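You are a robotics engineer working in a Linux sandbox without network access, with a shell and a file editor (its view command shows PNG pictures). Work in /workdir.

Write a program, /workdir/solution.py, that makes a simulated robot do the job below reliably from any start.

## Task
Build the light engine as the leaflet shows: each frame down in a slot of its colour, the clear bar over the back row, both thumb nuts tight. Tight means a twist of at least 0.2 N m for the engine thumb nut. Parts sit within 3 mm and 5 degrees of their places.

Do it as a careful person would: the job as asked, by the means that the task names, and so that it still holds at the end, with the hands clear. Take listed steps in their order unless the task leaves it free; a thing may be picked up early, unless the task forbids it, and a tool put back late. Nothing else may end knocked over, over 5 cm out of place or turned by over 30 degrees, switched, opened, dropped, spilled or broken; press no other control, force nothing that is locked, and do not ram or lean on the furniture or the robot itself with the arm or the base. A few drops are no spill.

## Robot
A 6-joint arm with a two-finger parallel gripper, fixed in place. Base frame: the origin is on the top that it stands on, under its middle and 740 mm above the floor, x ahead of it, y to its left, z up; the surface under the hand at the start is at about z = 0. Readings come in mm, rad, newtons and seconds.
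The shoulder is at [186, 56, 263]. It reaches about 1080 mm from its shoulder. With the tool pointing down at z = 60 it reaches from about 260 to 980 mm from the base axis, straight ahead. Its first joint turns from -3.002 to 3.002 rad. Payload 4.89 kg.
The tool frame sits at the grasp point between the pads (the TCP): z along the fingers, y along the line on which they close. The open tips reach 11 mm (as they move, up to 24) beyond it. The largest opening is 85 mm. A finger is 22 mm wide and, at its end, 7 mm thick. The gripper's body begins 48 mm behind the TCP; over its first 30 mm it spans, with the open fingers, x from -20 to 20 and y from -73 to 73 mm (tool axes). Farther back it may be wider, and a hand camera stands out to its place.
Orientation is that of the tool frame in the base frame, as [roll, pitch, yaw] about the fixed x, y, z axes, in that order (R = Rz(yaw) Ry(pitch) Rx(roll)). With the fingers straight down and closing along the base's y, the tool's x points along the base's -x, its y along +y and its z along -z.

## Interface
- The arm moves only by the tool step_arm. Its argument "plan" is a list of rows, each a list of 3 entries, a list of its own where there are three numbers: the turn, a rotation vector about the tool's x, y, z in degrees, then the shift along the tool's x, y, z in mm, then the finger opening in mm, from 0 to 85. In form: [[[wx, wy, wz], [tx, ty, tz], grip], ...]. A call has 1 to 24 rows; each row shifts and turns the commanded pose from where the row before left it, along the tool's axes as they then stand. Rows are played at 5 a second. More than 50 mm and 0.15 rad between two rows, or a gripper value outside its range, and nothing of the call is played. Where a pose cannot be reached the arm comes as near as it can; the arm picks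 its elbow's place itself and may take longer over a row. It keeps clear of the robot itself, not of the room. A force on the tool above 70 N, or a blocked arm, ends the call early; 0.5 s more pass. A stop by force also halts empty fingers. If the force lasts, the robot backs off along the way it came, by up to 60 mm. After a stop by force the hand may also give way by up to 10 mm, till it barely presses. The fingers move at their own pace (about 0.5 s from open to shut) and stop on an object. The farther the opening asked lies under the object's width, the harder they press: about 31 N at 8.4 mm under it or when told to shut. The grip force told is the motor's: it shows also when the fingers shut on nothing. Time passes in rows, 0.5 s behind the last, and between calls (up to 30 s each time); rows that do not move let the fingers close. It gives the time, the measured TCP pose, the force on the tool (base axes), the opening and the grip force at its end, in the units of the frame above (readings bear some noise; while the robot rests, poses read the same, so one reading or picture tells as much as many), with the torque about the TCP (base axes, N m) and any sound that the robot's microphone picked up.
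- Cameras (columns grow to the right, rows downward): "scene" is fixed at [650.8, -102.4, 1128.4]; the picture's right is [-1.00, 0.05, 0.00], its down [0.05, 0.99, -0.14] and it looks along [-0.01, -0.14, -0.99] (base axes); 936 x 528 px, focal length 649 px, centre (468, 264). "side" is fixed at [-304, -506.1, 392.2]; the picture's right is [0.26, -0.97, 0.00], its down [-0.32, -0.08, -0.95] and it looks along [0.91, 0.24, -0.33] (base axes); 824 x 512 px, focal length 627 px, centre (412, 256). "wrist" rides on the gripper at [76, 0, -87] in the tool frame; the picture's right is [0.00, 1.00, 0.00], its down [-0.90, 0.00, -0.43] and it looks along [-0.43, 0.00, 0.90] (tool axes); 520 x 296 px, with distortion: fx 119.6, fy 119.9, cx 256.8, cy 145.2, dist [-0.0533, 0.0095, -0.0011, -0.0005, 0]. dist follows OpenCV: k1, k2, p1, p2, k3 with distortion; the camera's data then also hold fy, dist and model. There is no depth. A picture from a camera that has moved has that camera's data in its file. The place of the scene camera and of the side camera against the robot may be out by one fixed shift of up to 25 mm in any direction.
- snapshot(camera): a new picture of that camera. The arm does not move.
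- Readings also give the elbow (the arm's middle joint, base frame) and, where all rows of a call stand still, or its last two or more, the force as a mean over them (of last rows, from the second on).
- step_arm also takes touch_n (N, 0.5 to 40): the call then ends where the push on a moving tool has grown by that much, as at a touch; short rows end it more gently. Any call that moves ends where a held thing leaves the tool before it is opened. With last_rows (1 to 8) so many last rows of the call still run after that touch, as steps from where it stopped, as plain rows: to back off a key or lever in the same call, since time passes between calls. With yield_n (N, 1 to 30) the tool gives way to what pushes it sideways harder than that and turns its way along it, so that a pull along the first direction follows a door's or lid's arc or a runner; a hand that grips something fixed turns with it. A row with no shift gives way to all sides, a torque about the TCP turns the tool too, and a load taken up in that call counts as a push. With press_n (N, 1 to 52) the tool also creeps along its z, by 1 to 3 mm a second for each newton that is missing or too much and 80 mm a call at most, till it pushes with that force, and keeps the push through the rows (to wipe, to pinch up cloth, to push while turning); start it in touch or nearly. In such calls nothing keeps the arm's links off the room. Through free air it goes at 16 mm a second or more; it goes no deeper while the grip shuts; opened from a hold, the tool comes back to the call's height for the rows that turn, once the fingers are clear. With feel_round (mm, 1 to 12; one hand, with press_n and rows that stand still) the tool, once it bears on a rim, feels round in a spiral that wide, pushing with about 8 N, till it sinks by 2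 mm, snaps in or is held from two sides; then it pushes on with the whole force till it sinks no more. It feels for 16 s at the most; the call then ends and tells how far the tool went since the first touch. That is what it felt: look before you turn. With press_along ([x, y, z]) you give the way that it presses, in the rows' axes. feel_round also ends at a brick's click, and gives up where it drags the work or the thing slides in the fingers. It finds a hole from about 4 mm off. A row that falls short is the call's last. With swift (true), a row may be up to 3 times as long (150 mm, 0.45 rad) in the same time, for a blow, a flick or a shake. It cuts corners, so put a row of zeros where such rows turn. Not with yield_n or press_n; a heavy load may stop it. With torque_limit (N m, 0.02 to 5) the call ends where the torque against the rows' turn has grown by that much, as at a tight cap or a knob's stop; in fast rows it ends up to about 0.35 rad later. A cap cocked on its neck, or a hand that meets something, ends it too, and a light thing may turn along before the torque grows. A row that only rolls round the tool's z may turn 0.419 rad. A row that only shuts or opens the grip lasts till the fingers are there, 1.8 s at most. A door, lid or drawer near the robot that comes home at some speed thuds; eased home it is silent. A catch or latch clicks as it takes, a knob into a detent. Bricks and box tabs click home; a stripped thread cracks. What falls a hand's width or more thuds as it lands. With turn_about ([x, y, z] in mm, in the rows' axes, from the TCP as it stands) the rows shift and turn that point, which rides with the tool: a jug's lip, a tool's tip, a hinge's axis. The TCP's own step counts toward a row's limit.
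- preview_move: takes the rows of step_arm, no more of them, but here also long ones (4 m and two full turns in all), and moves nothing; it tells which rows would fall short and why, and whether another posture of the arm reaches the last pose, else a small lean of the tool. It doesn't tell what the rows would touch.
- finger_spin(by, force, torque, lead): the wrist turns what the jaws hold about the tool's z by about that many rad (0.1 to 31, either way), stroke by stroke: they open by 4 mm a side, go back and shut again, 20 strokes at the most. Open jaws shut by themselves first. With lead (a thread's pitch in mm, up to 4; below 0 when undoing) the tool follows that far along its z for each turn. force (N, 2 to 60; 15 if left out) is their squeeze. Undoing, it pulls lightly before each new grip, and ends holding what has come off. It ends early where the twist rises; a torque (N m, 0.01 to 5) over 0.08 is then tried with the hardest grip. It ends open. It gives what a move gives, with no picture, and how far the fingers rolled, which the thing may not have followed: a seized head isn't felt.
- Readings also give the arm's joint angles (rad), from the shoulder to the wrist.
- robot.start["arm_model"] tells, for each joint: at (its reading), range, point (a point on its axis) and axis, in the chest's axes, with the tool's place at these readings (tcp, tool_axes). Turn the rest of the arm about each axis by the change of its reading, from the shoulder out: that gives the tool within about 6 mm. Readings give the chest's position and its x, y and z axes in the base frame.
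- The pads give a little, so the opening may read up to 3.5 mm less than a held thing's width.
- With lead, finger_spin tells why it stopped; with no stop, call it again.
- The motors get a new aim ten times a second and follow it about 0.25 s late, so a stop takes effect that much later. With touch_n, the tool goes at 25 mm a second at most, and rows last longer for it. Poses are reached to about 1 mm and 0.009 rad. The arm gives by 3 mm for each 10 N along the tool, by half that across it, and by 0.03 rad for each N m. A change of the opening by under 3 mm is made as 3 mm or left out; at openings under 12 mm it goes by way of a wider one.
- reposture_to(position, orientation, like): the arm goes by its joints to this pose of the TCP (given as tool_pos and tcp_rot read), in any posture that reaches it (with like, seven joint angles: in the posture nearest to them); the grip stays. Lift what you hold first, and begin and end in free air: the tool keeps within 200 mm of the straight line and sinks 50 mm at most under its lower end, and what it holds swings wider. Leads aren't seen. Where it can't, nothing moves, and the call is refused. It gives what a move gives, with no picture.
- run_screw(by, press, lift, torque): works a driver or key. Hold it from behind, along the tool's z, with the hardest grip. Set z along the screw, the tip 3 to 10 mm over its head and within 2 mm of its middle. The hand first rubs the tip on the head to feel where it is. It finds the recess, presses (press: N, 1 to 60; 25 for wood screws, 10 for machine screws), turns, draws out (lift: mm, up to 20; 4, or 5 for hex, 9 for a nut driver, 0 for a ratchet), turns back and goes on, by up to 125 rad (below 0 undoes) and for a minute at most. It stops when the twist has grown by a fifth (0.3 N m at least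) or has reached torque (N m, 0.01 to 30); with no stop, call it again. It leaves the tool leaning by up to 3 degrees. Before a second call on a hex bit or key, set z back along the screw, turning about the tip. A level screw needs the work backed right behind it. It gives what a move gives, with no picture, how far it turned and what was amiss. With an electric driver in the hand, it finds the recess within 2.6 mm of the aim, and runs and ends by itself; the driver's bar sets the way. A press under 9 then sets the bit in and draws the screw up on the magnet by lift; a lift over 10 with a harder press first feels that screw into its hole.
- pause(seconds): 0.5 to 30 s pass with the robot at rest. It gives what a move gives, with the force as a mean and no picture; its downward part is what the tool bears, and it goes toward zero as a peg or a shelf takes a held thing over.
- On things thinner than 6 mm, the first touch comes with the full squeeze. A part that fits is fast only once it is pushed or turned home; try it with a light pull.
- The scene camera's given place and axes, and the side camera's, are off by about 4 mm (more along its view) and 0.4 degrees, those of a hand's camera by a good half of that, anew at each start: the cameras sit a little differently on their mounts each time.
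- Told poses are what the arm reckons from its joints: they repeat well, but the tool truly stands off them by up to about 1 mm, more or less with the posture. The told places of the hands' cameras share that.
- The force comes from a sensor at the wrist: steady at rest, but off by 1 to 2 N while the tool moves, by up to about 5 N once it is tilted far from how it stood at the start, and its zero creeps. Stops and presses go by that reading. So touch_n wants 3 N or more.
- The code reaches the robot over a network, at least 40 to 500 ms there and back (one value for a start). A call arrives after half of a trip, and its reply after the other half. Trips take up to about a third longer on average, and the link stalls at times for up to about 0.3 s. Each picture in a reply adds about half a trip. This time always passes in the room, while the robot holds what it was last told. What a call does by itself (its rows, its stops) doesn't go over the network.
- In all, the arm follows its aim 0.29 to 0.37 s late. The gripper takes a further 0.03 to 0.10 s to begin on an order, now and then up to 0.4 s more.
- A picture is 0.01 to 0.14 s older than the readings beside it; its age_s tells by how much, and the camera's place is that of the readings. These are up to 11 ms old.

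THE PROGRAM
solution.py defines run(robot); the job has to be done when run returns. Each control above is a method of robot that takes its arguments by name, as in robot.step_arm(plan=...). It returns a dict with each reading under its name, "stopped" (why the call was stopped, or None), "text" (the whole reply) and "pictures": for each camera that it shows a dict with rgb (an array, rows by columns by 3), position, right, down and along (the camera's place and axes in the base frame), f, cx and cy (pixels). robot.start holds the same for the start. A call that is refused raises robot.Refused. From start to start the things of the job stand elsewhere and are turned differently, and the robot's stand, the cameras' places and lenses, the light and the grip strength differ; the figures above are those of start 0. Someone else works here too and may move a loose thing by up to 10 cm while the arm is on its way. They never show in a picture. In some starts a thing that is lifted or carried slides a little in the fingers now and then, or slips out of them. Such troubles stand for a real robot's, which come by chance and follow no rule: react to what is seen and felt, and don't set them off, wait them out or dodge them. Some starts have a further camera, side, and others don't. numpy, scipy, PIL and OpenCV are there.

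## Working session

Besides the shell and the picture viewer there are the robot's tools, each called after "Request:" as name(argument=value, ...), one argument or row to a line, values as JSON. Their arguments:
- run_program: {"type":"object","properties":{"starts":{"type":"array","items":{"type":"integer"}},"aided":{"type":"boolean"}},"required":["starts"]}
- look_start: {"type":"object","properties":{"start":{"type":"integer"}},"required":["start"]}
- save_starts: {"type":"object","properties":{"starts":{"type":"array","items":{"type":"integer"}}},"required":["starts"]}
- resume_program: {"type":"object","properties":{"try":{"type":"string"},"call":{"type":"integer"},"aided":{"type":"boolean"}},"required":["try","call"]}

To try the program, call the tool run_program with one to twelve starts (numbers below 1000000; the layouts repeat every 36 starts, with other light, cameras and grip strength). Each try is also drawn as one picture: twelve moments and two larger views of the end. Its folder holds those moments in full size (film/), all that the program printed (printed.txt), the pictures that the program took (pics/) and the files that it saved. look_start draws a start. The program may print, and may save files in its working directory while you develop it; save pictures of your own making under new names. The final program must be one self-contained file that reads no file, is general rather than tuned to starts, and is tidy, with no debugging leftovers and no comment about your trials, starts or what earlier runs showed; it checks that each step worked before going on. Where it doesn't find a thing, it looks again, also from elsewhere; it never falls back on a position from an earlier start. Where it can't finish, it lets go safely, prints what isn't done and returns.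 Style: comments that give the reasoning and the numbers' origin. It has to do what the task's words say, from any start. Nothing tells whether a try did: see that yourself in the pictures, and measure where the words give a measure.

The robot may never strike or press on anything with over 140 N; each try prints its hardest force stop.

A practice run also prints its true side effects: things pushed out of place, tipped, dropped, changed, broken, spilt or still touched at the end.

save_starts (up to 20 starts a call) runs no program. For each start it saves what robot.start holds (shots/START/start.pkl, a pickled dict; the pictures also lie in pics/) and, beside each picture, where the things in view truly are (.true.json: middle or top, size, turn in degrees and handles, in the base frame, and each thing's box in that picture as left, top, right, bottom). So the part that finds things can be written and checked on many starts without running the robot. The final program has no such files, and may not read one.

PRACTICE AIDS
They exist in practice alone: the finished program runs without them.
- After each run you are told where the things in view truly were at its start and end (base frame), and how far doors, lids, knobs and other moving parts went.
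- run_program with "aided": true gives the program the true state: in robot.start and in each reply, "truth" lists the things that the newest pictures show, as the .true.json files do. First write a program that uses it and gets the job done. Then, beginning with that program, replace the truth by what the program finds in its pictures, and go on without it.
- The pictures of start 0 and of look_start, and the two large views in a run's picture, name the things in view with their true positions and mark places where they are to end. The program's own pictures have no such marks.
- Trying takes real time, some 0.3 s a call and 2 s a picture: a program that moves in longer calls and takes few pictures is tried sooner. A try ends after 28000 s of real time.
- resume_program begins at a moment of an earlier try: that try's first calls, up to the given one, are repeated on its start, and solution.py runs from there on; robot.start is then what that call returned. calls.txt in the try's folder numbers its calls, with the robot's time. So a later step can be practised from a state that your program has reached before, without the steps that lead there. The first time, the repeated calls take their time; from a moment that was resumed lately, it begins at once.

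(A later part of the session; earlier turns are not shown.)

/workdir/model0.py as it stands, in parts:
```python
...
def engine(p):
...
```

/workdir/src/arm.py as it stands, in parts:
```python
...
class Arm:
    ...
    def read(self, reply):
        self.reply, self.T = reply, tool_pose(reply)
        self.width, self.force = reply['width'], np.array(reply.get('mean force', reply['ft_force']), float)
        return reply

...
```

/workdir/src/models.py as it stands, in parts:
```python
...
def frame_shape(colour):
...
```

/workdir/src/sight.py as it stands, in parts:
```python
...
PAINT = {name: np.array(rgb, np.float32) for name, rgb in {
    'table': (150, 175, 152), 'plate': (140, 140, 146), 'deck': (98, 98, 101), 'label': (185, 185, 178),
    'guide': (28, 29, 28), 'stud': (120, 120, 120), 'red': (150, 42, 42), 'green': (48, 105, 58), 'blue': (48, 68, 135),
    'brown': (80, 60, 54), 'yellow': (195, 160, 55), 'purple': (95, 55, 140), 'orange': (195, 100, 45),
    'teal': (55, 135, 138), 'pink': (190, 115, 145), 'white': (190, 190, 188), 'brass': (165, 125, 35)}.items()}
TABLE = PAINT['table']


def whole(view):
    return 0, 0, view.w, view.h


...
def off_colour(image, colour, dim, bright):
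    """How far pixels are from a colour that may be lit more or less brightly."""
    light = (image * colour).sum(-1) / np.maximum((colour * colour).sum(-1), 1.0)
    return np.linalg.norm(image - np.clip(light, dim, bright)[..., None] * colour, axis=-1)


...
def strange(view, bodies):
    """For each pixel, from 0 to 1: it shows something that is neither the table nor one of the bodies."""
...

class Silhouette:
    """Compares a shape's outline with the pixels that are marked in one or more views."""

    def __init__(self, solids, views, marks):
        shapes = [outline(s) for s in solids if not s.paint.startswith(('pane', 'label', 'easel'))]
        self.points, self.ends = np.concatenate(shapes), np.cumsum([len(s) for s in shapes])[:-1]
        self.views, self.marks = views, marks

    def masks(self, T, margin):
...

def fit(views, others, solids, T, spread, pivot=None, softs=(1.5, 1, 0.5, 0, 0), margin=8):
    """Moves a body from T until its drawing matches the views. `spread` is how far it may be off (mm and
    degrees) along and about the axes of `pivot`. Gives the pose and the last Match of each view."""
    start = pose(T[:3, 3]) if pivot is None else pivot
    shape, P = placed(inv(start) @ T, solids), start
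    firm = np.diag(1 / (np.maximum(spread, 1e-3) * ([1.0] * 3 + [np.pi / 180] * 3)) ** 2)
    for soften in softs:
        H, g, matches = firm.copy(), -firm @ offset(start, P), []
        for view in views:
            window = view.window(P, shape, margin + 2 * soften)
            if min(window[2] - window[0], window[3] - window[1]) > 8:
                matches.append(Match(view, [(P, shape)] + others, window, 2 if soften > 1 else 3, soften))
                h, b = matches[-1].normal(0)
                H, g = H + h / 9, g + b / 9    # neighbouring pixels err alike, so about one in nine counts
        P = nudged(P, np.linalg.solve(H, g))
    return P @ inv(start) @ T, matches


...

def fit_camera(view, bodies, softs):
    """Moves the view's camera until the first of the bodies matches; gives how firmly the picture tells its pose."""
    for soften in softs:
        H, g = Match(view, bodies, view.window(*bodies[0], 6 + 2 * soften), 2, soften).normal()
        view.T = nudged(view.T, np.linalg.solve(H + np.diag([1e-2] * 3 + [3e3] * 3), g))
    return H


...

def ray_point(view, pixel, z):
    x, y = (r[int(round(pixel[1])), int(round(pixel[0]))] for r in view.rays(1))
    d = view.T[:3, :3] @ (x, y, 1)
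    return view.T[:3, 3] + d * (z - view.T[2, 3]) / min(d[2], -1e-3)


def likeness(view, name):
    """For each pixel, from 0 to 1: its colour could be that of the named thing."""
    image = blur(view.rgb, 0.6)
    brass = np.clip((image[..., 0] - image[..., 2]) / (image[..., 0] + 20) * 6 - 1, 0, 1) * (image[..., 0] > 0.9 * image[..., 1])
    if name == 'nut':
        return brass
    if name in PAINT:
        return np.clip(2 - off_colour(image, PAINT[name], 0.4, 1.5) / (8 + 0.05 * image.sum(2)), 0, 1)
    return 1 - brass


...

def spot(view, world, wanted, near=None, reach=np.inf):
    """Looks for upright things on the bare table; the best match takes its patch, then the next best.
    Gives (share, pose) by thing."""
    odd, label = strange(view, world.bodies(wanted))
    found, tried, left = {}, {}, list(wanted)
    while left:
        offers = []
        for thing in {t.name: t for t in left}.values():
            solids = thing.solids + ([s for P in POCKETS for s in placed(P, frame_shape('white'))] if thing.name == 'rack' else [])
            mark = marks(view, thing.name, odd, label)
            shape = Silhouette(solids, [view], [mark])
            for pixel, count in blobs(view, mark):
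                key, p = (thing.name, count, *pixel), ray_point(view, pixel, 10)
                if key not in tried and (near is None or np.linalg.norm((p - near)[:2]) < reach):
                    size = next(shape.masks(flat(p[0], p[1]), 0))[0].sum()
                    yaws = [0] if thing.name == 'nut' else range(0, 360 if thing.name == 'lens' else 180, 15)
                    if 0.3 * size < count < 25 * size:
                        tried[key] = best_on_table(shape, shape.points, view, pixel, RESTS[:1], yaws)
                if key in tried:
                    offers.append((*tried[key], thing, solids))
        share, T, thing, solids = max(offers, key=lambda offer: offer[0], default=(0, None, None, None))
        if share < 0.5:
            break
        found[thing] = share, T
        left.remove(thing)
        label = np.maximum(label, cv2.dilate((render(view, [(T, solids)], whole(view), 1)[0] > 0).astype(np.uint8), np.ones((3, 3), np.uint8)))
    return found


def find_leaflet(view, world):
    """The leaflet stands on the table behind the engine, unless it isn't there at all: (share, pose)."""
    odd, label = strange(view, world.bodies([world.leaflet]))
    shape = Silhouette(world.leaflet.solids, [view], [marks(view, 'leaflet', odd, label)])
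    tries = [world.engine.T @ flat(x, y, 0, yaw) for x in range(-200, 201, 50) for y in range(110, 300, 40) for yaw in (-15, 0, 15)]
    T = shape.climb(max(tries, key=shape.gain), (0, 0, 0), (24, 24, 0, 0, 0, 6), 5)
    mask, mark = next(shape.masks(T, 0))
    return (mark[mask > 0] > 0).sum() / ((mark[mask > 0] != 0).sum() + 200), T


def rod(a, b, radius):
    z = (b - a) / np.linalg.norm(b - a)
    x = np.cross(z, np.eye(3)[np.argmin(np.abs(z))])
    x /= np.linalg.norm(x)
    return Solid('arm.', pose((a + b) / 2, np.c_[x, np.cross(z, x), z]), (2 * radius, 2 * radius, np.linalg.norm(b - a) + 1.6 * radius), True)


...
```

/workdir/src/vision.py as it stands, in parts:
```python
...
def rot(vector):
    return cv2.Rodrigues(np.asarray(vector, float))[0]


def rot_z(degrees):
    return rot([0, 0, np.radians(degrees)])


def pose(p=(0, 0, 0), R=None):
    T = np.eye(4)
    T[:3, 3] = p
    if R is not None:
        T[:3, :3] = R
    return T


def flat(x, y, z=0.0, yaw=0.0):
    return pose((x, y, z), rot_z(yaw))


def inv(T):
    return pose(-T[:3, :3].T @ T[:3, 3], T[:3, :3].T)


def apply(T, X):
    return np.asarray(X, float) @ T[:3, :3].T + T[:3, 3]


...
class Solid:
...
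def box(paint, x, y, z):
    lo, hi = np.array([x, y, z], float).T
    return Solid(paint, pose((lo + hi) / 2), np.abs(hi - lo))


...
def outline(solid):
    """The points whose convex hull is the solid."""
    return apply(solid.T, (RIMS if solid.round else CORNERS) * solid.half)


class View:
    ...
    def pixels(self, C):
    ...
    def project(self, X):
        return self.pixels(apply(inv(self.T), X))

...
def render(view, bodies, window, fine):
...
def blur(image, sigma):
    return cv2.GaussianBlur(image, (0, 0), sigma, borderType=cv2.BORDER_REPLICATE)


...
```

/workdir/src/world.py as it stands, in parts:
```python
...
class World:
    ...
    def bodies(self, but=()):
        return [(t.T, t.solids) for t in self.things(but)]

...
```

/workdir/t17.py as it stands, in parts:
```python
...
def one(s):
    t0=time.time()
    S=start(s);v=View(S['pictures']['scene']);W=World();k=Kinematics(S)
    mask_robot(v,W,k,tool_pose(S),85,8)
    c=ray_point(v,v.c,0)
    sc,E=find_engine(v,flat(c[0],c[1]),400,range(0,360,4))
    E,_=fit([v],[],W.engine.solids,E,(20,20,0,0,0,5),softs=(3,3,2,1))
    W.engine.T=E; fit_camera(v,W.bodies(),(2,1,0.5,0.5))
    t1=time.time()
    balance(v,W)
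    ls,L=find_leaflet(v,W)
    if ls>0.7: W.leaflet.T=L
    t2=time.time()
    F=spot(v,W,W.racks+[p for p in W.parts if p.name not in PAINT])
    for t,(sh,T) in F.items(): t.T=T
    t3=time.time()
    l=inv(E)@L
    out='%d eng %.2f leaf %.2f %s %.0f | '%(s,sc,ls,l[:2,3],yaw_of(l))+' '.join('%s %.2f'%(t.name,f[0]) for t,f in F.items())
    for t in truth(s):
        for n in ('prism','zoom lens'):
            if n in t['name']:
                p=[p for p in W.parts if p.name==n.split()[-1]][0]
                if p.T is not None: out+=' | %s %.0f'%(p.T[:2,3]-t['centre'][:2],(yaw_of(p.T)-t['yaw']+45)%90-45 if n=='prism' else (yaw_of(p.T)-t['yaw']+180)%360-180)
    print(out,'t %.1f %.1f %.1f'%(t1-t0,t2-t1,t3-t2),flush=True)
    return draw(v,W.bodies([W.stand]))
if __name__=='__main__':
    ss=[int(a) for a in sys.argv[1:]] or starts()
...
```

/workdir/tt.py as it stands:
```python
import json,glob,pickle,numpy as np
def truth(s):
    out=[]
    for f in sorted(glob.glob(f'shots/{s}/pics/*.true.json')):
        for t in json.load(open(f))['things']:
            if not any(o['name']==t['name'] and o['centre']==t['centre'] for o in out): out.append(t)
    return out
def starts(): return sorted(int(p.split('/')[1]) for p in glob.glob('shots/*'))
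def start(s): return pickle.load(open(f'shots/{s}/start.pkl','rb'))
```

View /workdir/v/a0.png

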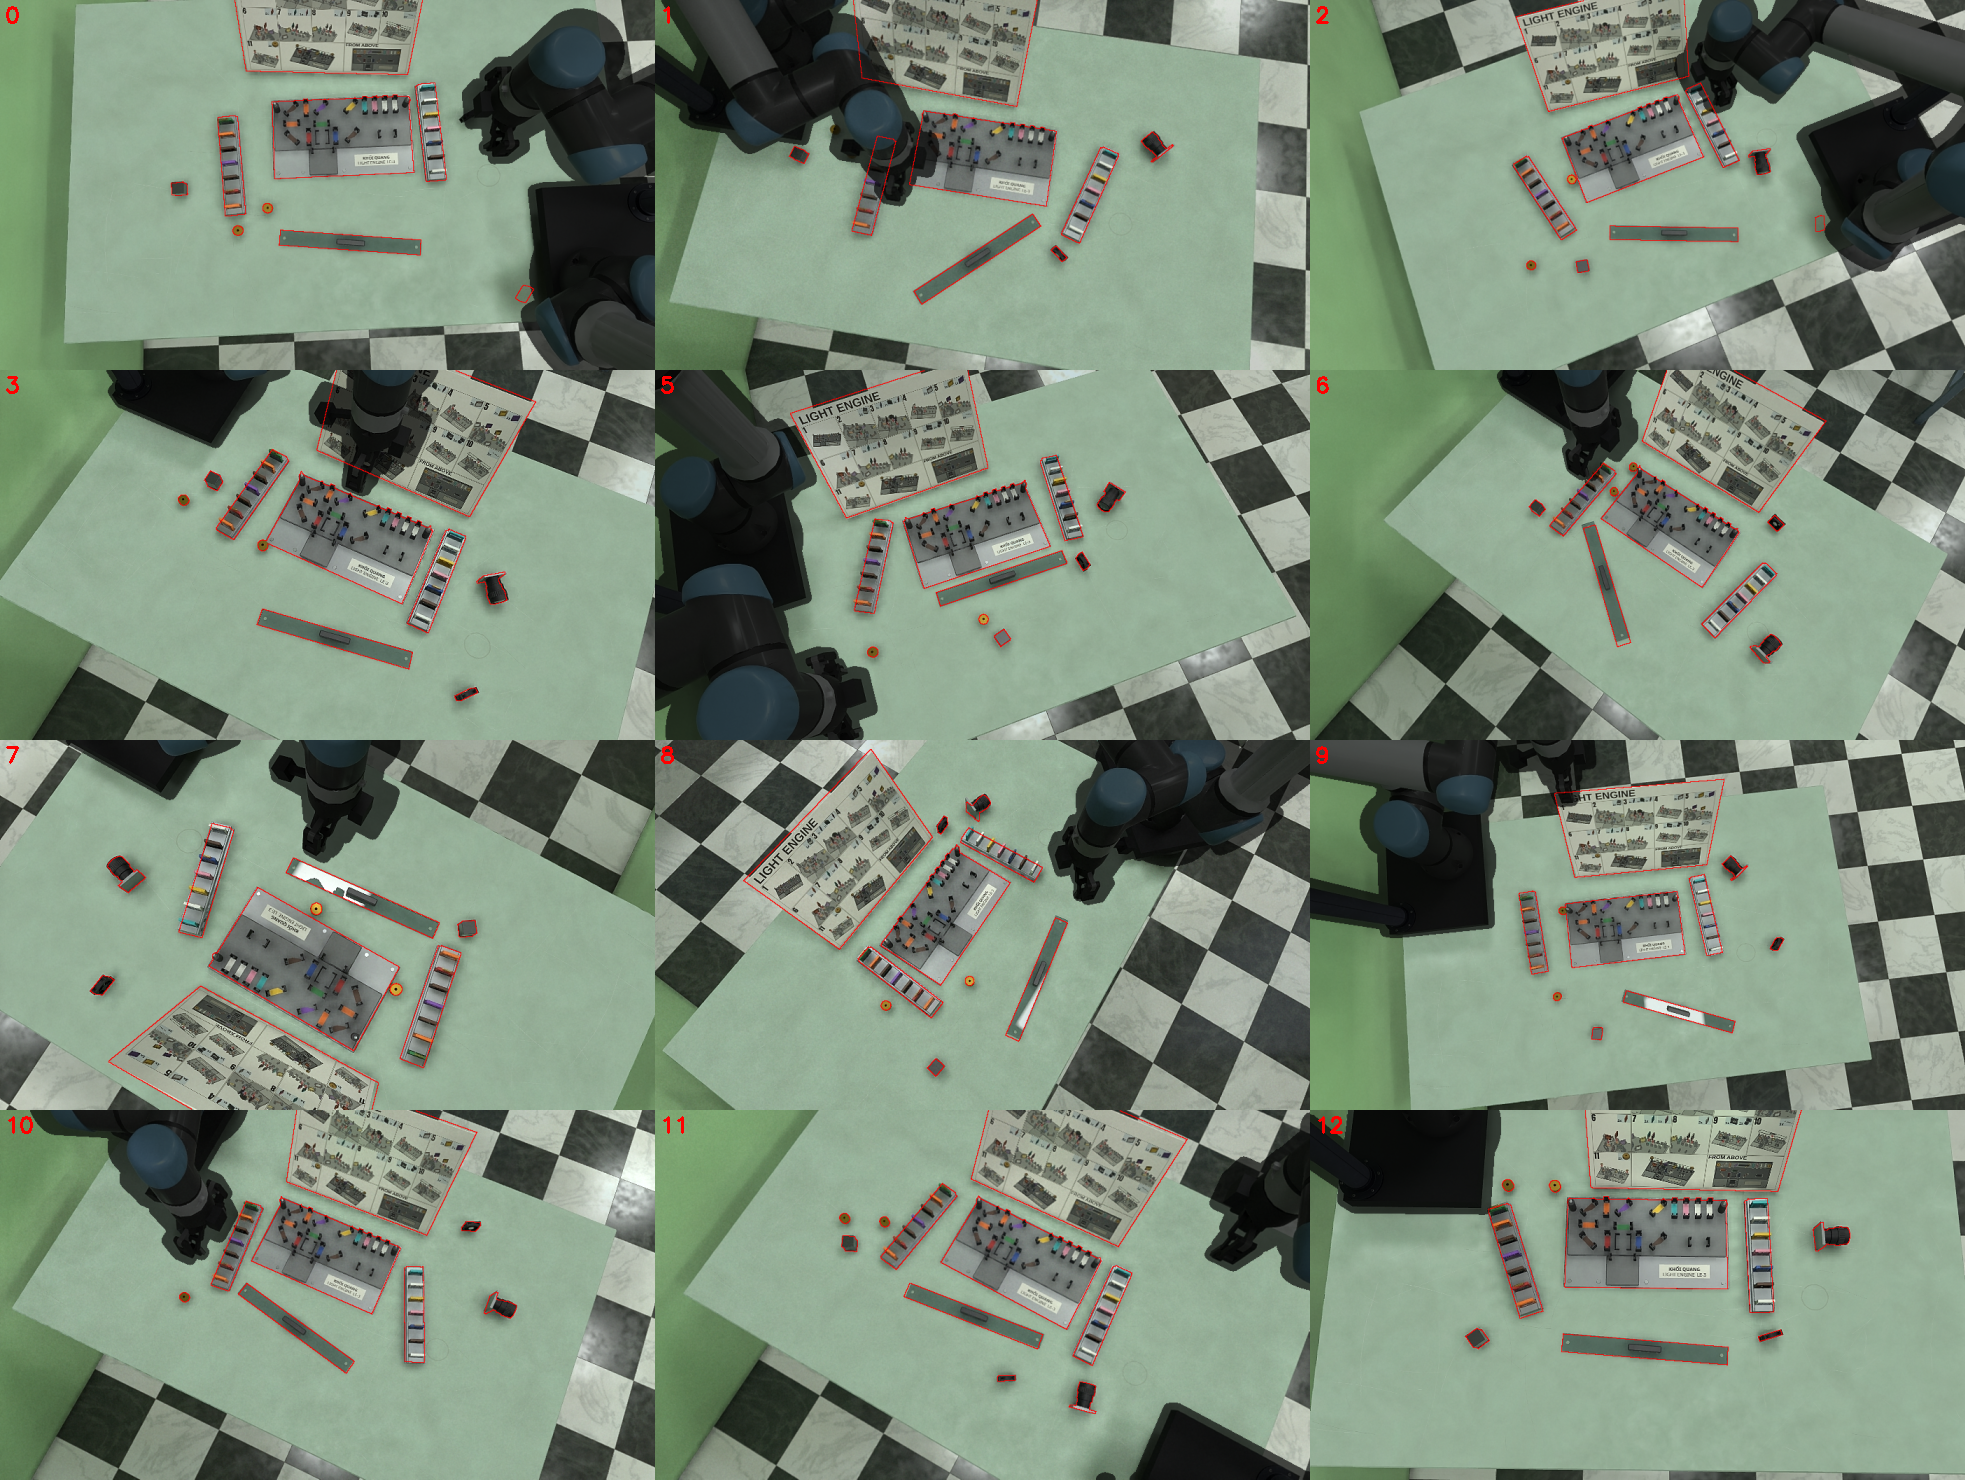

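```bash
cd /workdir && python3 - <<'EOF'
s=open('/workdir/src/sight.py').read()
i=s.index("class Silhouette:"); j=s.index("def fit(views")
s=s[:i]+'''def likeness(view, paint):
    """For each pixel, from 0 to 1: its colour could be that paint's."""
    image = blur(view.rgb, 0.6)
    brass = np.clip((image[..., 0] - image[..., 2]) / (image[..., 0] + 20) * 6 - 1, 0, 1) * (image[..., 0] > 0.9 * image[..., 1])
    black = np.clip((95 - image.max(2)) / 20, 0, 1)
    if paint in FRAME_COLOURS:
        return np.clip(2 - off_colour(image, PAINT[paint], 0.4, 1.5) / (6 + 0.04 * image.sum(2)), 0, 1)
    return {'brass': brass, 'black': black, 'flange': 1 - black}.get(paint, 1 - brass)


class Evidence:
    """What a view shows beyond the known bodies. Unless the thing sought may lie anywhere, only the bare table counts."""

    def __init__(self, view, bodies, anywhere=False):
        self.view, self.known = view, {}
        self.odd, label = strange(view, bodies)
        self.bare = cv2.erode((label == 0).astype(np.uint8), np.ones((3, 3), np.uint8)) > 0
        self.counts = view.valid * (view.bench | (label > 0) if anywhere else view.bench & self.bare)

    def marks(self, paint):
        """+1 where a thing of that paint shows, -1 where it surely isn't, 0 where nothing can be told."""
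        if paint not in self.known:
            like = likeness(self.view, paint)
            self.known[paint] = (self.odd * like - np.where(self.bare, 1 - self.odd * (1 + like) / 2, (1 - self.odd) * (1 - like))) * self.counts
        return self.known[paint]

    def strike(self, T, solids):
        """A thing has been found here, so these pixels tell nothing more."""
        covered = (render(self.view, [(T, solids)], whole(self.view), 1)[0] > 0).astype(np.uint8)
        self.counts, self.known = self.counts * (1 - cv2.dilate(covered, np.ones((3, 3), np.uint8))), {}


class Silhouette:
    """Compares a shape's outline, paint by paint, with the evidence of one or more views."""

    def __init__(self, solids, evidence):
        solids = [s for s in solids if s.paint not in ('pane.', 'label.', 'ribbon', 'easel')]
        names = [s.paint.strip('.') if s.paint.strip('.') in FRAME_COLOURS + ('brass', 'black', 'flange') else 'grey' for s in solids]
        paints = sorted(set(names))
        shapes = [outline(s) for s in solids]
        self.points, self.ends = np.concatenate(shapes), np.cumsum([len(s) for s in shapes])[:-1]
        self.middles, self.codes = np.array([s.T[:3, 3] for s in solids]), [paints.index(n) + 1 for n in names]
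        self.centre = (self.points.min(0) + self.points.max(0)) / 2
        self.views = [e.view for e in evidence]
        self.marks = [np.array([np.max([e.marks(p) for p in paints], 0)] + [e.marks(p) for p in paints]) for e in evidence]

    def draw(self, T, margin):
        """For each view: which pixels the shape covers, and the marks there (outside it, those of any of its paints)."""
        for view, marks in zip(self.views, self.marks):
            uv = view.project(apply(T, self.points))
            x0, y0 = np.clip(uv.min(0) - margin, 0, (view.w - 1, view.h - 1)).astype(int)
            x1, y1 = np.clip(uv.max(0) + margin + 2, (x0 + 1, y0 + 1), (view.w, view.h)).astype(int)
            mask = np.zeros((y1 - y0, x1 - x0), np.uint8)
            shapes = np.split(np.round(8 * (uv - (x0, y0))).astype(np.int32), self.ends)
            for k in np.argsort(-np.linalg.norm(apply(T, self.middles) - view.T[:3, 3], axis=1)):
                cv2.fillConvexPoly(mask, cv2.convexHull(shapes[k]), self.codes[k], shift=3)
            yield mask > 0, np.choose(mask, marks[:, y0:y1, x0:x1])

    def gain(self, T):
        return sum(float(marks[inside].sum()) for inside, marks in self.draw(T, 0))

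    def share(self, T):
        """From 0 to 1: the outline is filled, and nothing is left over round it."""
        good = bad = 0.0
        for inside, marks in self.draw(T, 6):
            far, near = (cv2.dilate(inside.astype(np.uint8), np.ones((k, k), np.uint8)) for k in (11, 3))
            good += np.maximum(marks[inside], 0).sum()
            bad += (0.5 - np.minimum(marks[inside], 0.5)).sum() / 1.5 + np.maximum(marks[far > near], 0).sum()
        return good / (good + bad + 5)

    def climb(self, T, steps, rounds=3):
        """Moves T uphill by ever smaller steps: shifts (mm) along the base axes and turns (degrees) about them."""
        best, moves = self.gain(T), np.diag(steps)[np.flatnonzero(steps)]
        for _ in range(rounds):
            for _ in range(12):
                middle = apply(T, self.centre)
                tries = [pose(middle + d[:3], rot(np.radians(d[3:]))) @ pose(-middle) @ T for d in np.r_[moves, -moves]]
                gains = [self.gain(t) for t in tries]
                if max(gains) <= best:
                    break
                best, T = max(gains), tries[int(np.argmax(gains))]
            moves = moves / 2
        return T

    def patches(self, k=0):
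        """The marked patches of a view: (pixel at the middle, count of pixels)."""
        _, _, stats, middles = cv2.connectedComponentsWithStats((self.marks[k][0] > 0.3).astype(np.uint8))
        return [(m, s[cv2.CC_STAT_AREA]) for m, s in zip(middles[1:], stats[1:]) if s[cv2.CC_STAT_AREA] >= 20]

    def standing(self, pixel, yaws):
        """The upright pose on the table, near a pixel of the first view, whose outline fits best: (share, pose)."""
        middle = ray_point(self.views[0], pixel, self.centre[2])
        tries = sorted((pose(middle, rot_z(yaw)) @ pose(-self.centre) for yaw in yaws), key=self.gain)[-3:]
        step = max(4.0, np.ptp(self.points, axis=0).max() / 25)
        T = max((self.climb(T, (step, step, 0, 0, 0, 8)) for T in tries), key=self.gain)
        return self.share(T), T


'''+s[j:]
i=s.index("def fit_camera("); j=s.index("def ray_point(")
s=s[:i]+s[j:]
i=s.rindex("def likeness("); j=s.index("def rod(")
s=s[:i]+'''def spot(view, world, wanted, near=None, reach=np.inf):
    """Looks for things that stand upright on the bare table; the best match takes its patch, then the
    next best. Gives (share, pose) by thing."""
    evidence = Evidence(view, world.bodies(wanted))
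    found, tried, left = {}, {}, list(wanted)
    while left:
        offers = []
        for thing in {t.name: t for t in reversed(left)}.values():
            solids = thing.solids + [box('grey', (-18, 18), (P[1, 3] - 3, P[1, 3] + 3), (6, 46)) for P in POCKETS if thing.name == 'rack']
            shape = Silhouette(solids, [evidence])
            for pixel, count in shape.patches():
                key, p = (thing.name, count, *pixel), ray_point(view, pixel, 10)
                if key not in tried and (near is None or np.linalg.norm((p - near)[:2]) < reach):
                    size = next(shape.draw(flat(p[0], p[1]), 0))[0].sum()
                    if 0.3 * size < count < 25 * size:
                        tried[key] = shape.standing(pixel, range(0, {'nut': 1, 'lens': 360}.get(thing.name, 180), 15))
                if key in tried:
                    offers.append((*tried[key], thing, solids))
        share, T, thing, solids = max(offers, key=lambda offer: offer[0], default=(0, None, None, None))
        if share < 0.5:
            break
        found[thing] = share, T
        left.remove(thing)
        evidence.strike(T, solids)
    return found


def find_leaflet(view, world):
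    """The leaflet stands on the table behind the engine; None if it doesn't show there."""
    shape = Silhouette(world.leaflet.solids, [Evidence(view, world.bodies([world.leaflet]))])
    tries = [world.engine.T @ flat(x, y, 0, yaw) for x in range(-200, 201, 50) for y in range(110, 300, 40) for yaw in (-15, 0, 15)]
    T = shape.climb(max(tries, key=shape.gain), (24, 24, 0, 0, 0, 6), 5)
    inside, marks = next(shape.draw(T, 0))
    return T if (marks[inside] > 0).sum() > 0.6 * (marks[inside] != 0).sum() + 200 else None


def colour_of(match, body, paint):
    """The mean colour that a Match found on a body's faces of one paint, and on how many pixels."""
    faces = [k for k, face in enumerate(match.faces) if face[:2] == (body, paint)]
    area = match.area[faces].sum()
    return match.area[faces] @ match.colours[faces] / max(area, 1e-6), area


def colour_name(colour):
    """The frame colour that comes nearest, and how far off it is for its brightness."""
    misses = [off_colour(colour, PAINT[name], 0.45, 1.5) / (20 + np.linalg.norm(colour)) for name in FRAME_COLOURS]
    return FRAME_COLOURS[int(np.argmin(misses))], min(misses)


'''+s[j:]
s=s.replace("TABLE = PAINT['table']","TABLE = PAINT['table']\nFRAME_COLOURS = tuple(sorted({colour for colour, *_ in SLOTS}))")
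s=s.replace(", 'brass': (165, 125, 35)}","}")
open('/workdir/src/sight.py','w').write(s)

s=open('/workdir/t17.py').read()
s=s.replace("W.engine.T=E; fit_camera(v,W.bodies(),(2,1,0.5,0.5))","W.engine.T=E; E2,_=fit([v],[],W.engine.solids,E,(20,20,20,.5,.5,.5),v.T,(2,1,.5,.5)); v.T=E@inv(E2)@v.T")
s=s.replace("ls,L=find_leaflet(v,W)\n    if ls>0.7: W.leaflet.T=L","L=W.leaflet.T=find_leaflet(v,W); ls=L is not None; L=E if L is None else L")
s=s.replace("    l=inv(E)@L\n","""    l=inv(E)@L
    cols=[]
    for r in W.racks:
        if r.T is None: continue
        sol=r.solids+[Solid('f%d'%i if q.paint=='white' else q.paint,P@q.T,2*q.half) for i,P in enumerate(POCKETS) for q in frame_shape('white')]
        r.T,M=fit([v],W.bodies([r]),sol,r.T,(5,5,0,0,0,3))
        c=[colour_of(M[0],0,'f%d'%i) for i in range(7)]
        cols.append(' '.join('%s%.2f'%(colour_name(a)[0][:3],colour_name(a)[1]) if b>10 else '-' for a,b in c))
        import pickle; pickle.dump(c,open('/tmp/col_%d_%d.pkl'%(s,len(cols)),'wb'))
""").replace("print(out,'t","print(out,cols,'t")
open('/workdir/t17.py','w').write(s)
EOF
OMP_NUM_THREADS=1 OPENBLAS_NUM_THREADS=1 python3 t17.py | sed -e 's/eng.*leaf//' -e 's/nut 0.9.//g;s/rack 0.9.//g;s/prism 0.9.//;s/bar 0.[89].//;s/fan 0.9.//;s/ t .*//'
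```

```text
1  1.00 [-146.6  162. ] -2 |    fan 0.88 lens 0.79 rack 0.63 | [ 0.4 -5.1] 1 | [ 0.7 -7.5] -1 ['tea0.04 whi0.03 yel0.05 pin0.06 blu0.17 bro0.05 whi0.03', 'ora0.04 ora0.11 bro0.04 pur0.11 - - -']
0  1.00 [-30.3 175.5] -4 |     prism 0.89 rack 0.87 | [ 1.  -1.5] -4 ['tea0.03 whi0.03 yel0.05 pin0.05 tea0.20 bro0.03 whi0.03', 'gre0.12 ora0.02 bro0.04 pur0.10 bro0.04 ora0.09 ora0.06']
2  1.00 [ 24.7 167. ] -7 |    rack 0.89 rack 0.89  lens 0.81 | [-7.2  2.2] 1 | [-7.6  5. ] 0 ['gre0.12 ora0.05 bro0.05 pur0.10 bro0.05 ora0.12 ora0.06', '- whi0.03 yel0.10 pin0.06 blu0.18 bro0.04 whi0.02']
3  1.00 [ 35.5 179.5] -1 |      nut 0.88 rack 0.86 lens 0.81 | [-2.7 -9.5] -3 | [-3.8 -9.5] 1 ['whi0.03 bro0.04 blu0.13 pin0.06 yel0.03 whi0.03 tea0.02', 'ora0.03 ora0.09 bro0.04 pur0.08 bro0.05 ora0.02 gre0.08']
5  1.00 [-111.7  170.9] 3 |       rack 0.87 lens 0.77 | [ 3.3 -3.2] -2 | [ 4.2 -1.2] -1 ['whi0.03 bro0.04 blu0.13 pin0.06 yel0.02 whi0.03 tea0.02', 'gre0.09 ora0.05 bro0.04 pur0.10 bro0.03 ora0.09 ora0.03']
6  1.00 [-20.5 187.1] 0 |    fan 0.89 nut 0.86 lens 0.85 rack 0.85  | [ -5.2 -11.8] -4 | [ -7.7 -10.5] -1 ['tea0.02 whi0.03 yel0.02 pin0.06 blu0.14 bro0.04 whi0.02', 'ora0.04 ora0.09 bro0.04 pur0.07 bro0.06 ora0.02 gre0.10']
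7  1.00 [-41.4 138. ] 2 |      rack 0.89  lens 0.82 | [-13.1  -7. ] -1 | [-11.6  -4.2] 2 ['tea0.02 whi0.03 yel0.02 pin0.06 blu0.17 bro0.04 whi0.02', 'gre0.10 ora0.02 bro0.04 pur0.10 bro0.04 ora0.10 ora0.06']
8  1.00 [-36.1 181.7] -2 |      rack 0.89  lens 0.75 | [14.2  4.4] 2 | [9.8 7.3] 0 ['tea0.03 whi0.03 yel0.04 pin0.06 blu0.17 bro0.04 whi0.03', 'gre0.38 red0.19 bro0.69 pin0.18 bro0.08 bro0.03 bro0.10']
9  1.00 [ 76.6 179.8] -1 |    fan 0.87  rack 0.85 nut 0.85 lens 0.78 | [ 4.5 -0.2] -4 | [-0.1  1.9] -2 ['whi0.03 bro0.06 blu0.14 pin0.06 yel0.05 whi0.02 tea0.05', 'gre0.11 ora0.03 bro0.05 pur0.10 bro0.04 ora0.08 ora0.03']
10  1.00 [ 17.  159.1] 1 |    fan 0.88 rack 0.85 lens 0.82 prism 0.52 | [863.3 123.6] -35 | [ 5.6 -7. ] 2 ['whi0.02 bro0.04 blu0.20 pin0.05 yel0.05 whi0.02 tea0.03', 'ora0.02 ora0.10 bro0.03 pur0.07 bro0.05 ora0.01 gre0.09']
11  1.00 [-10.4 148.5] 2 |   fan 0.88 nut 0.88  nut 0.87 lens 0.85 rack 0.84 | [5.4 0.7] 1 | [6.  3.7] 0 ['tea0.05 whi0.03 yel0.06 pin0.06 blu0.19 bro0.05 whi0.03', 'ora0.02 ora0.11 bro0.04 pur0.09 bro0.05 ora0.02 gre0.11']
12  1.00 [ 86.2 128.4] -0 |       rack 0.87 lens 0.84 | [-0.8 -0.7] -2 | [-0.5 -2.9] 3 ['tea0.02 whi0.03 yel0.02 pin0.05 blu0.16 bro0.03 whi0.03', 'ora0.03 ora0.09 bro0.03 pur0.06 bro0.03 ora0.02 gre0.08']
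13  1.00 [ 10.9 187. ] -2 |      rack 0.88 fan 0.86 | [13.   6.4] 0 ['tea0.05 whi0.03 yel0.04 pin0.05 blu0.17 bro0.04 whi0.03', 'gre0.11 ora0.02 bro0.05 pur0.10 bro0.05 ora0.11 ora0.06']
14  1.00 [ 13.9 188.6] -2 |       lens 0.85 nut 0.81 | [-9.7 -3.7] -7 | [-11.4  -4.3] -1 ['tea0.02 whi0.02 yel0.03 pin0.06 blu0.18 bro0.04 whi0.02', 'whi0.09 whi0.09 whi0.10 whi0.10 whi0.11 whi0.11 whi0.14']
15  0.00 [0. 0.] 0 |  prism 0.88  nut 0.87 rack 0.84 fan 0.83 lens 0.83 nut 0.80 | [10.6  2.7] -4 | [8.8 1.8] -2 ['whi0.02 bro0.06 whi0.15 pin0.07 yel0.05 whi0.03 tea0.05', 'ora0.01 ora0.09 bro0.06 pur0.06 bro0.05 ora0.01 gre0.07']
16  1.00 [ -7. 196.] -1 |      rack 0.86 lens 0.80 prism 0.51 | [0.9 0.9] 9 | [ 1.4 -7.3] -1 ['whi0.03 bro0.03 blu0.18 pin0.06 yel0.03 whi0.02 tea0.02', 'ora0.02 red0.09 bro0.04 pur0.08 bro0.04 ora0.01 gre0.08']
17  1.00 [ 70.6 147.3] 2 |     nut 0.89 nut 0.86 rack 0.85 lens 0.80 | [1.9 7.1] -2 | [ 6.1 -0.9] -1 ['whi0.03 bro0.02 blu0.18 pin0.05 yel0.02 whi0.03 tea0.02', 'ora0.02 ora0.09 bro0.06 pur0.07 bro0.07 ora0.02 gre0.09']
18  1.00 [-59.5 136.5] 1 |       rack 0.87 lens 0.81 | [ -6.  -12.2] -2 | [ -6.1 -12.5] -0 ['whi0.03 bro0.04 blu0.17 pin0.05 yel0.02 whi0.03 tea0.02', 'ora0.00 ora0.09 bro0.03 pur0.07 bro0.05 ora0.01 gre0.10']
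19  1.00 [ 27.9 181.1] -3 |      rack 0.87 lens 0.84 fan 0.84 | [-2.5 -3.5] -1 | [-2.1 -1.1] -1 ['tea0.05 whi0.03 yel0.04 pin0.06 blu0.20 bro0.05 whi0.02', 'gre0.14 ora0.05 bro0.04 pur0.10 bro0.04 ora0.09 ora0.04']
20  1.00 [-28.9 150. ] 2 |      fan 0.87 rack 0.85 lens 0.77 | [ 1.7 -1. ] 2 | [ 1.6 -3. ] 3 ['tea0.03 whi0.03 yel0.03 pin0.05 blu0.17 bro0.04 whi0.03', 'gre0.10 ora0.03 bro0.04 pur0.09 bro0.04 ora0.10 ora0.03']
21  0.00 [0. 0.] -0 |  prism 0.87 nut 0.86 nut 0.86  lens 0.85 rack 0.84 fan 0.84 | [-7.   0.3] 3 | [-7.6  0.4] 1 ['whi0.03 bro0.07 whi0.13 pin0.07 yel0.09 whi0.03 tea0.03', 'ora0.06 ora0.09 bro0.07 pur0.05 bro0.06 ora0.00 gre0.07']
22  1.00 [ 74.5 209.1] -10 |       rack 0.87 lens 0.74 | [-0.  -0.5] -2 | [ 2.7 -2. ] -1 ['whi0.03 bro0.04 blu0.15 pin0.05 yel0.02 whi0.03 tea0.02', 'gre0.10 ora0.03 bro0.04 pur0.07 bro0.04 ora0.08 ora0.03']
23  1.00 [ 23.7 175.3] 3 |      rack 0.84 lens 0.75 | [-2.6 -5.1] -1 | [-2.6 -4.4] 1 ['tea0.02 whi0.02 yel0.03 pin0.05 blu0.16 bro0.04 whi0.02', 'gre0.09 ora0.02 bro0.05 pur0.08 bro0.04 ora0.09 ora0.01']
24  1.00 [ 12.6 194.5] 1 |       rack 0.86 lens 0.71 | [-0.1 -8.6] -1 | [ 1.  -8.6] 1 ['whi0.02 bro0.04 blu0.13 pin0.05 yel0.01 whi0.03 tea0.02', 'ora0.01 ora0.09 bro0.04 pur0.06 bro0.04 ora0.01 gre0.07']
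25  1.00 [  4.1 162.2] 4 |  fan 0.86  nut 0.82 nut 0.82 lens 0.81 rack 0.78 prism 0.77 | [0.6 1.2] -1 | [3.7 4.7] -1 ['whi0.02 whi0.08 whi0.13 pin0.05 yel0.04 whi0.03 tea0.06', 'gre0.12 ora0.05 bro0.05 pur0.08 bro0.05 ora0.07 ora0.01']
26  0.00 [0. 0.] -0 |    prism 0.87 rack 0.87 fan 0.85  lens 0.79 | [11.6  4.4] 1 | [10.3 -1.8] -3 ['whi0.02 bro0.06 whi0.21 pin0.07 yel0.05 whi0.03 tea0.10', 'ora0.04 ora0.09 bro0.04 pur0.11 bro0.04 ora0.01 gre0.13']
27  1.00 [ 48.5 181.1] 2 |       fan 0.88 lens 0.80 | [-2.2 -5.5] 2 | [-1.9 -4.3] 3 ['whi0.03 bro0.04 blu0.14 pin0.05 yel0.02 whi0.03 tea0.03', 'gre0.05 ora0.12 bro0.07 whi0.13 bro0.11 bro0.05 yel0.17']
28  1.00 [ 43. 156.] 1 |    fan 0.89 nut 0.87 nut 0.87 rack 0.84 lens 0.83 | [-0.8 -9.3] -4 | [ -0.7 -10. ] 1 ['tea0.02 whi0.02 yel0.02 pin0.05 blu0.15 bro0.04 whi0.02', 'ora0.01 ora0.09 bro0.05 pur0.07 bro0.05 ora0.01 gre0.08']
29  1.00 [ -1.7 184.7] 1 |   fan 0.89 lens 0.85 nut 0.83 rack 0.81  | [-0.1 -7.8] -1 | [ 1.7 -4.9] 0 ['tea0.05 whi0.02 yel0.05 pin0.06 blu0.19 bro0.05 whi0.02', 'gre0.11 ora0.05 bro0.06 pur0.09 bro0.05 red0.10 -']
30  1.00 [ 44.  165.1] -2 |       rack 0.86 lens 0.77 | [ 3.6 -8.9] 1 | [ 1.1 -6.5] -3 ['whi0.03 bro0.05 blu0.17 pin0.06 yel0.03 whi0.03 tea0.02', 'ora0.02 ora0.08 bro0.03 pur0.08 bro0.04 ora0.02 gre0.10']
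31  1.00 [-28.3 184.4] -2 |       rack 0.85 lens 0.78 | [-9.4  1. ] -1 | [-9.4 -0.1] 0 ['tea0.04 whi0.03 yel0.02 pin0.05 blu0.14 bro0.04 whi0.03', 'gre0.08 ora0.01 bro0.05 pur0.06 bro0.04 red0.09 ora0.02']
32  1.00 [  8.  179.5] -1 |     nut 0.87 rack 0.85 fan 0.84 lens 0.81 | [ 0.4 -9.7] 0 | [  0.5 -13.4] 3 ['tea0.06 whi0.03 yel0.03 pin0.06 blu0.17 bro0.05 whi0.03', 'ora0.03 ora0.10 bro0.04 pur0.09 bro0.04 ora0.04 gre0.09']
33  1.00 [-42.4 163.9] 6 |      fan 0.89 rack 0.88 lens 0.79 | [-2.  -0.1] 4 | [-3.8 -3. ] -2 ['tea0.02 whi0.03 yel0.02 pin0.06 blu0.17 bro0.03 whi0.03', 'ora0.05 ora0.10 bro0.03 pur0.09 bro0.04 ora0.01 gre0.11']
34  1.00 [-17.3 167.8] -1 |     rack 0.89 fan 0.87  lens 0.78 | [1.8 6.3] -2 | [2.  4.5] -1 ['whi0.02 bro0.05 tea0.20 pin0.06 yel0.04 whi0.02 tea0.03', 'ora0.04 ora0.10 bro0.03 pur0.08 bro0.03 ora0.01 gre0.10']
35  1.00 [109.1 165.1] 2 |     fan 0.89  rack 0.89 lens 0.87 | [2.6 5.2] -0 | [2.5 4.9] -3 ['tea0.03 whi0.03 yel0.04 pin0.05 blu0.19 bro0.05 whi0.03', 'ora0.03 ora0.11 bro0.03 pur0.08 bro0.04 ora0.00 gre0.11']
36  1.00 [-30.3 175.5] -4 |     prism 0.89  fan 0.82 lens 0.73 | [-0.6  0.5] 0 | [0.5 5.8] 2 ['whi0.03 bro0.04 blu0.14 pin0.06 yel0.06 whi0.03 tea0.04', 'gre0.07 ora0.05 bro0.04 pur0.12 bro0.04 bro0.11 yel0.17']
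37  1.00 [-147.1  160.6] -2 |  nut 0.86  nut 0.82 lens 0.77 rack 0.76 fan 0.76 | [-15.   -8.1] -2 ['whi0.02 bro0.07 whi0.19 pin0.07 yel0.10 whi0.02 tea0.07', 'gre0.14 ora0.01 bro0.08 pur0.07 bro0.05 - -']
38  1.00 [ 20.  167.4] -7 |     nut 0.87 rack 0.86 fan 0.86 lens 0.85 | [ 1. -0.] 0 | [ 2.3 -0.3] 3 ['tea0.05 whi0.03 yel0.05 pin0.06 blu0.19 bro0.06 whi0.03', 'gre0.10 ora0.01 bro0.04 pur0.08 bro0.04 ora0.11 ora0.05']
40  1.00 [121.1 187. ] 2 |      rack 0.87 nut 0.86 lens 0.82 | [-6.4 -8.1] -1 | [-5.  -7.6] 1 ['whi0.03 bro0.03 blu0.16 pin0.06 yel0.03 whi0.03 tea0.03', 'ora0.04 ora0.10 bro0.03 pur0.10 bro0.03 ora0.04 gre0.12']
```

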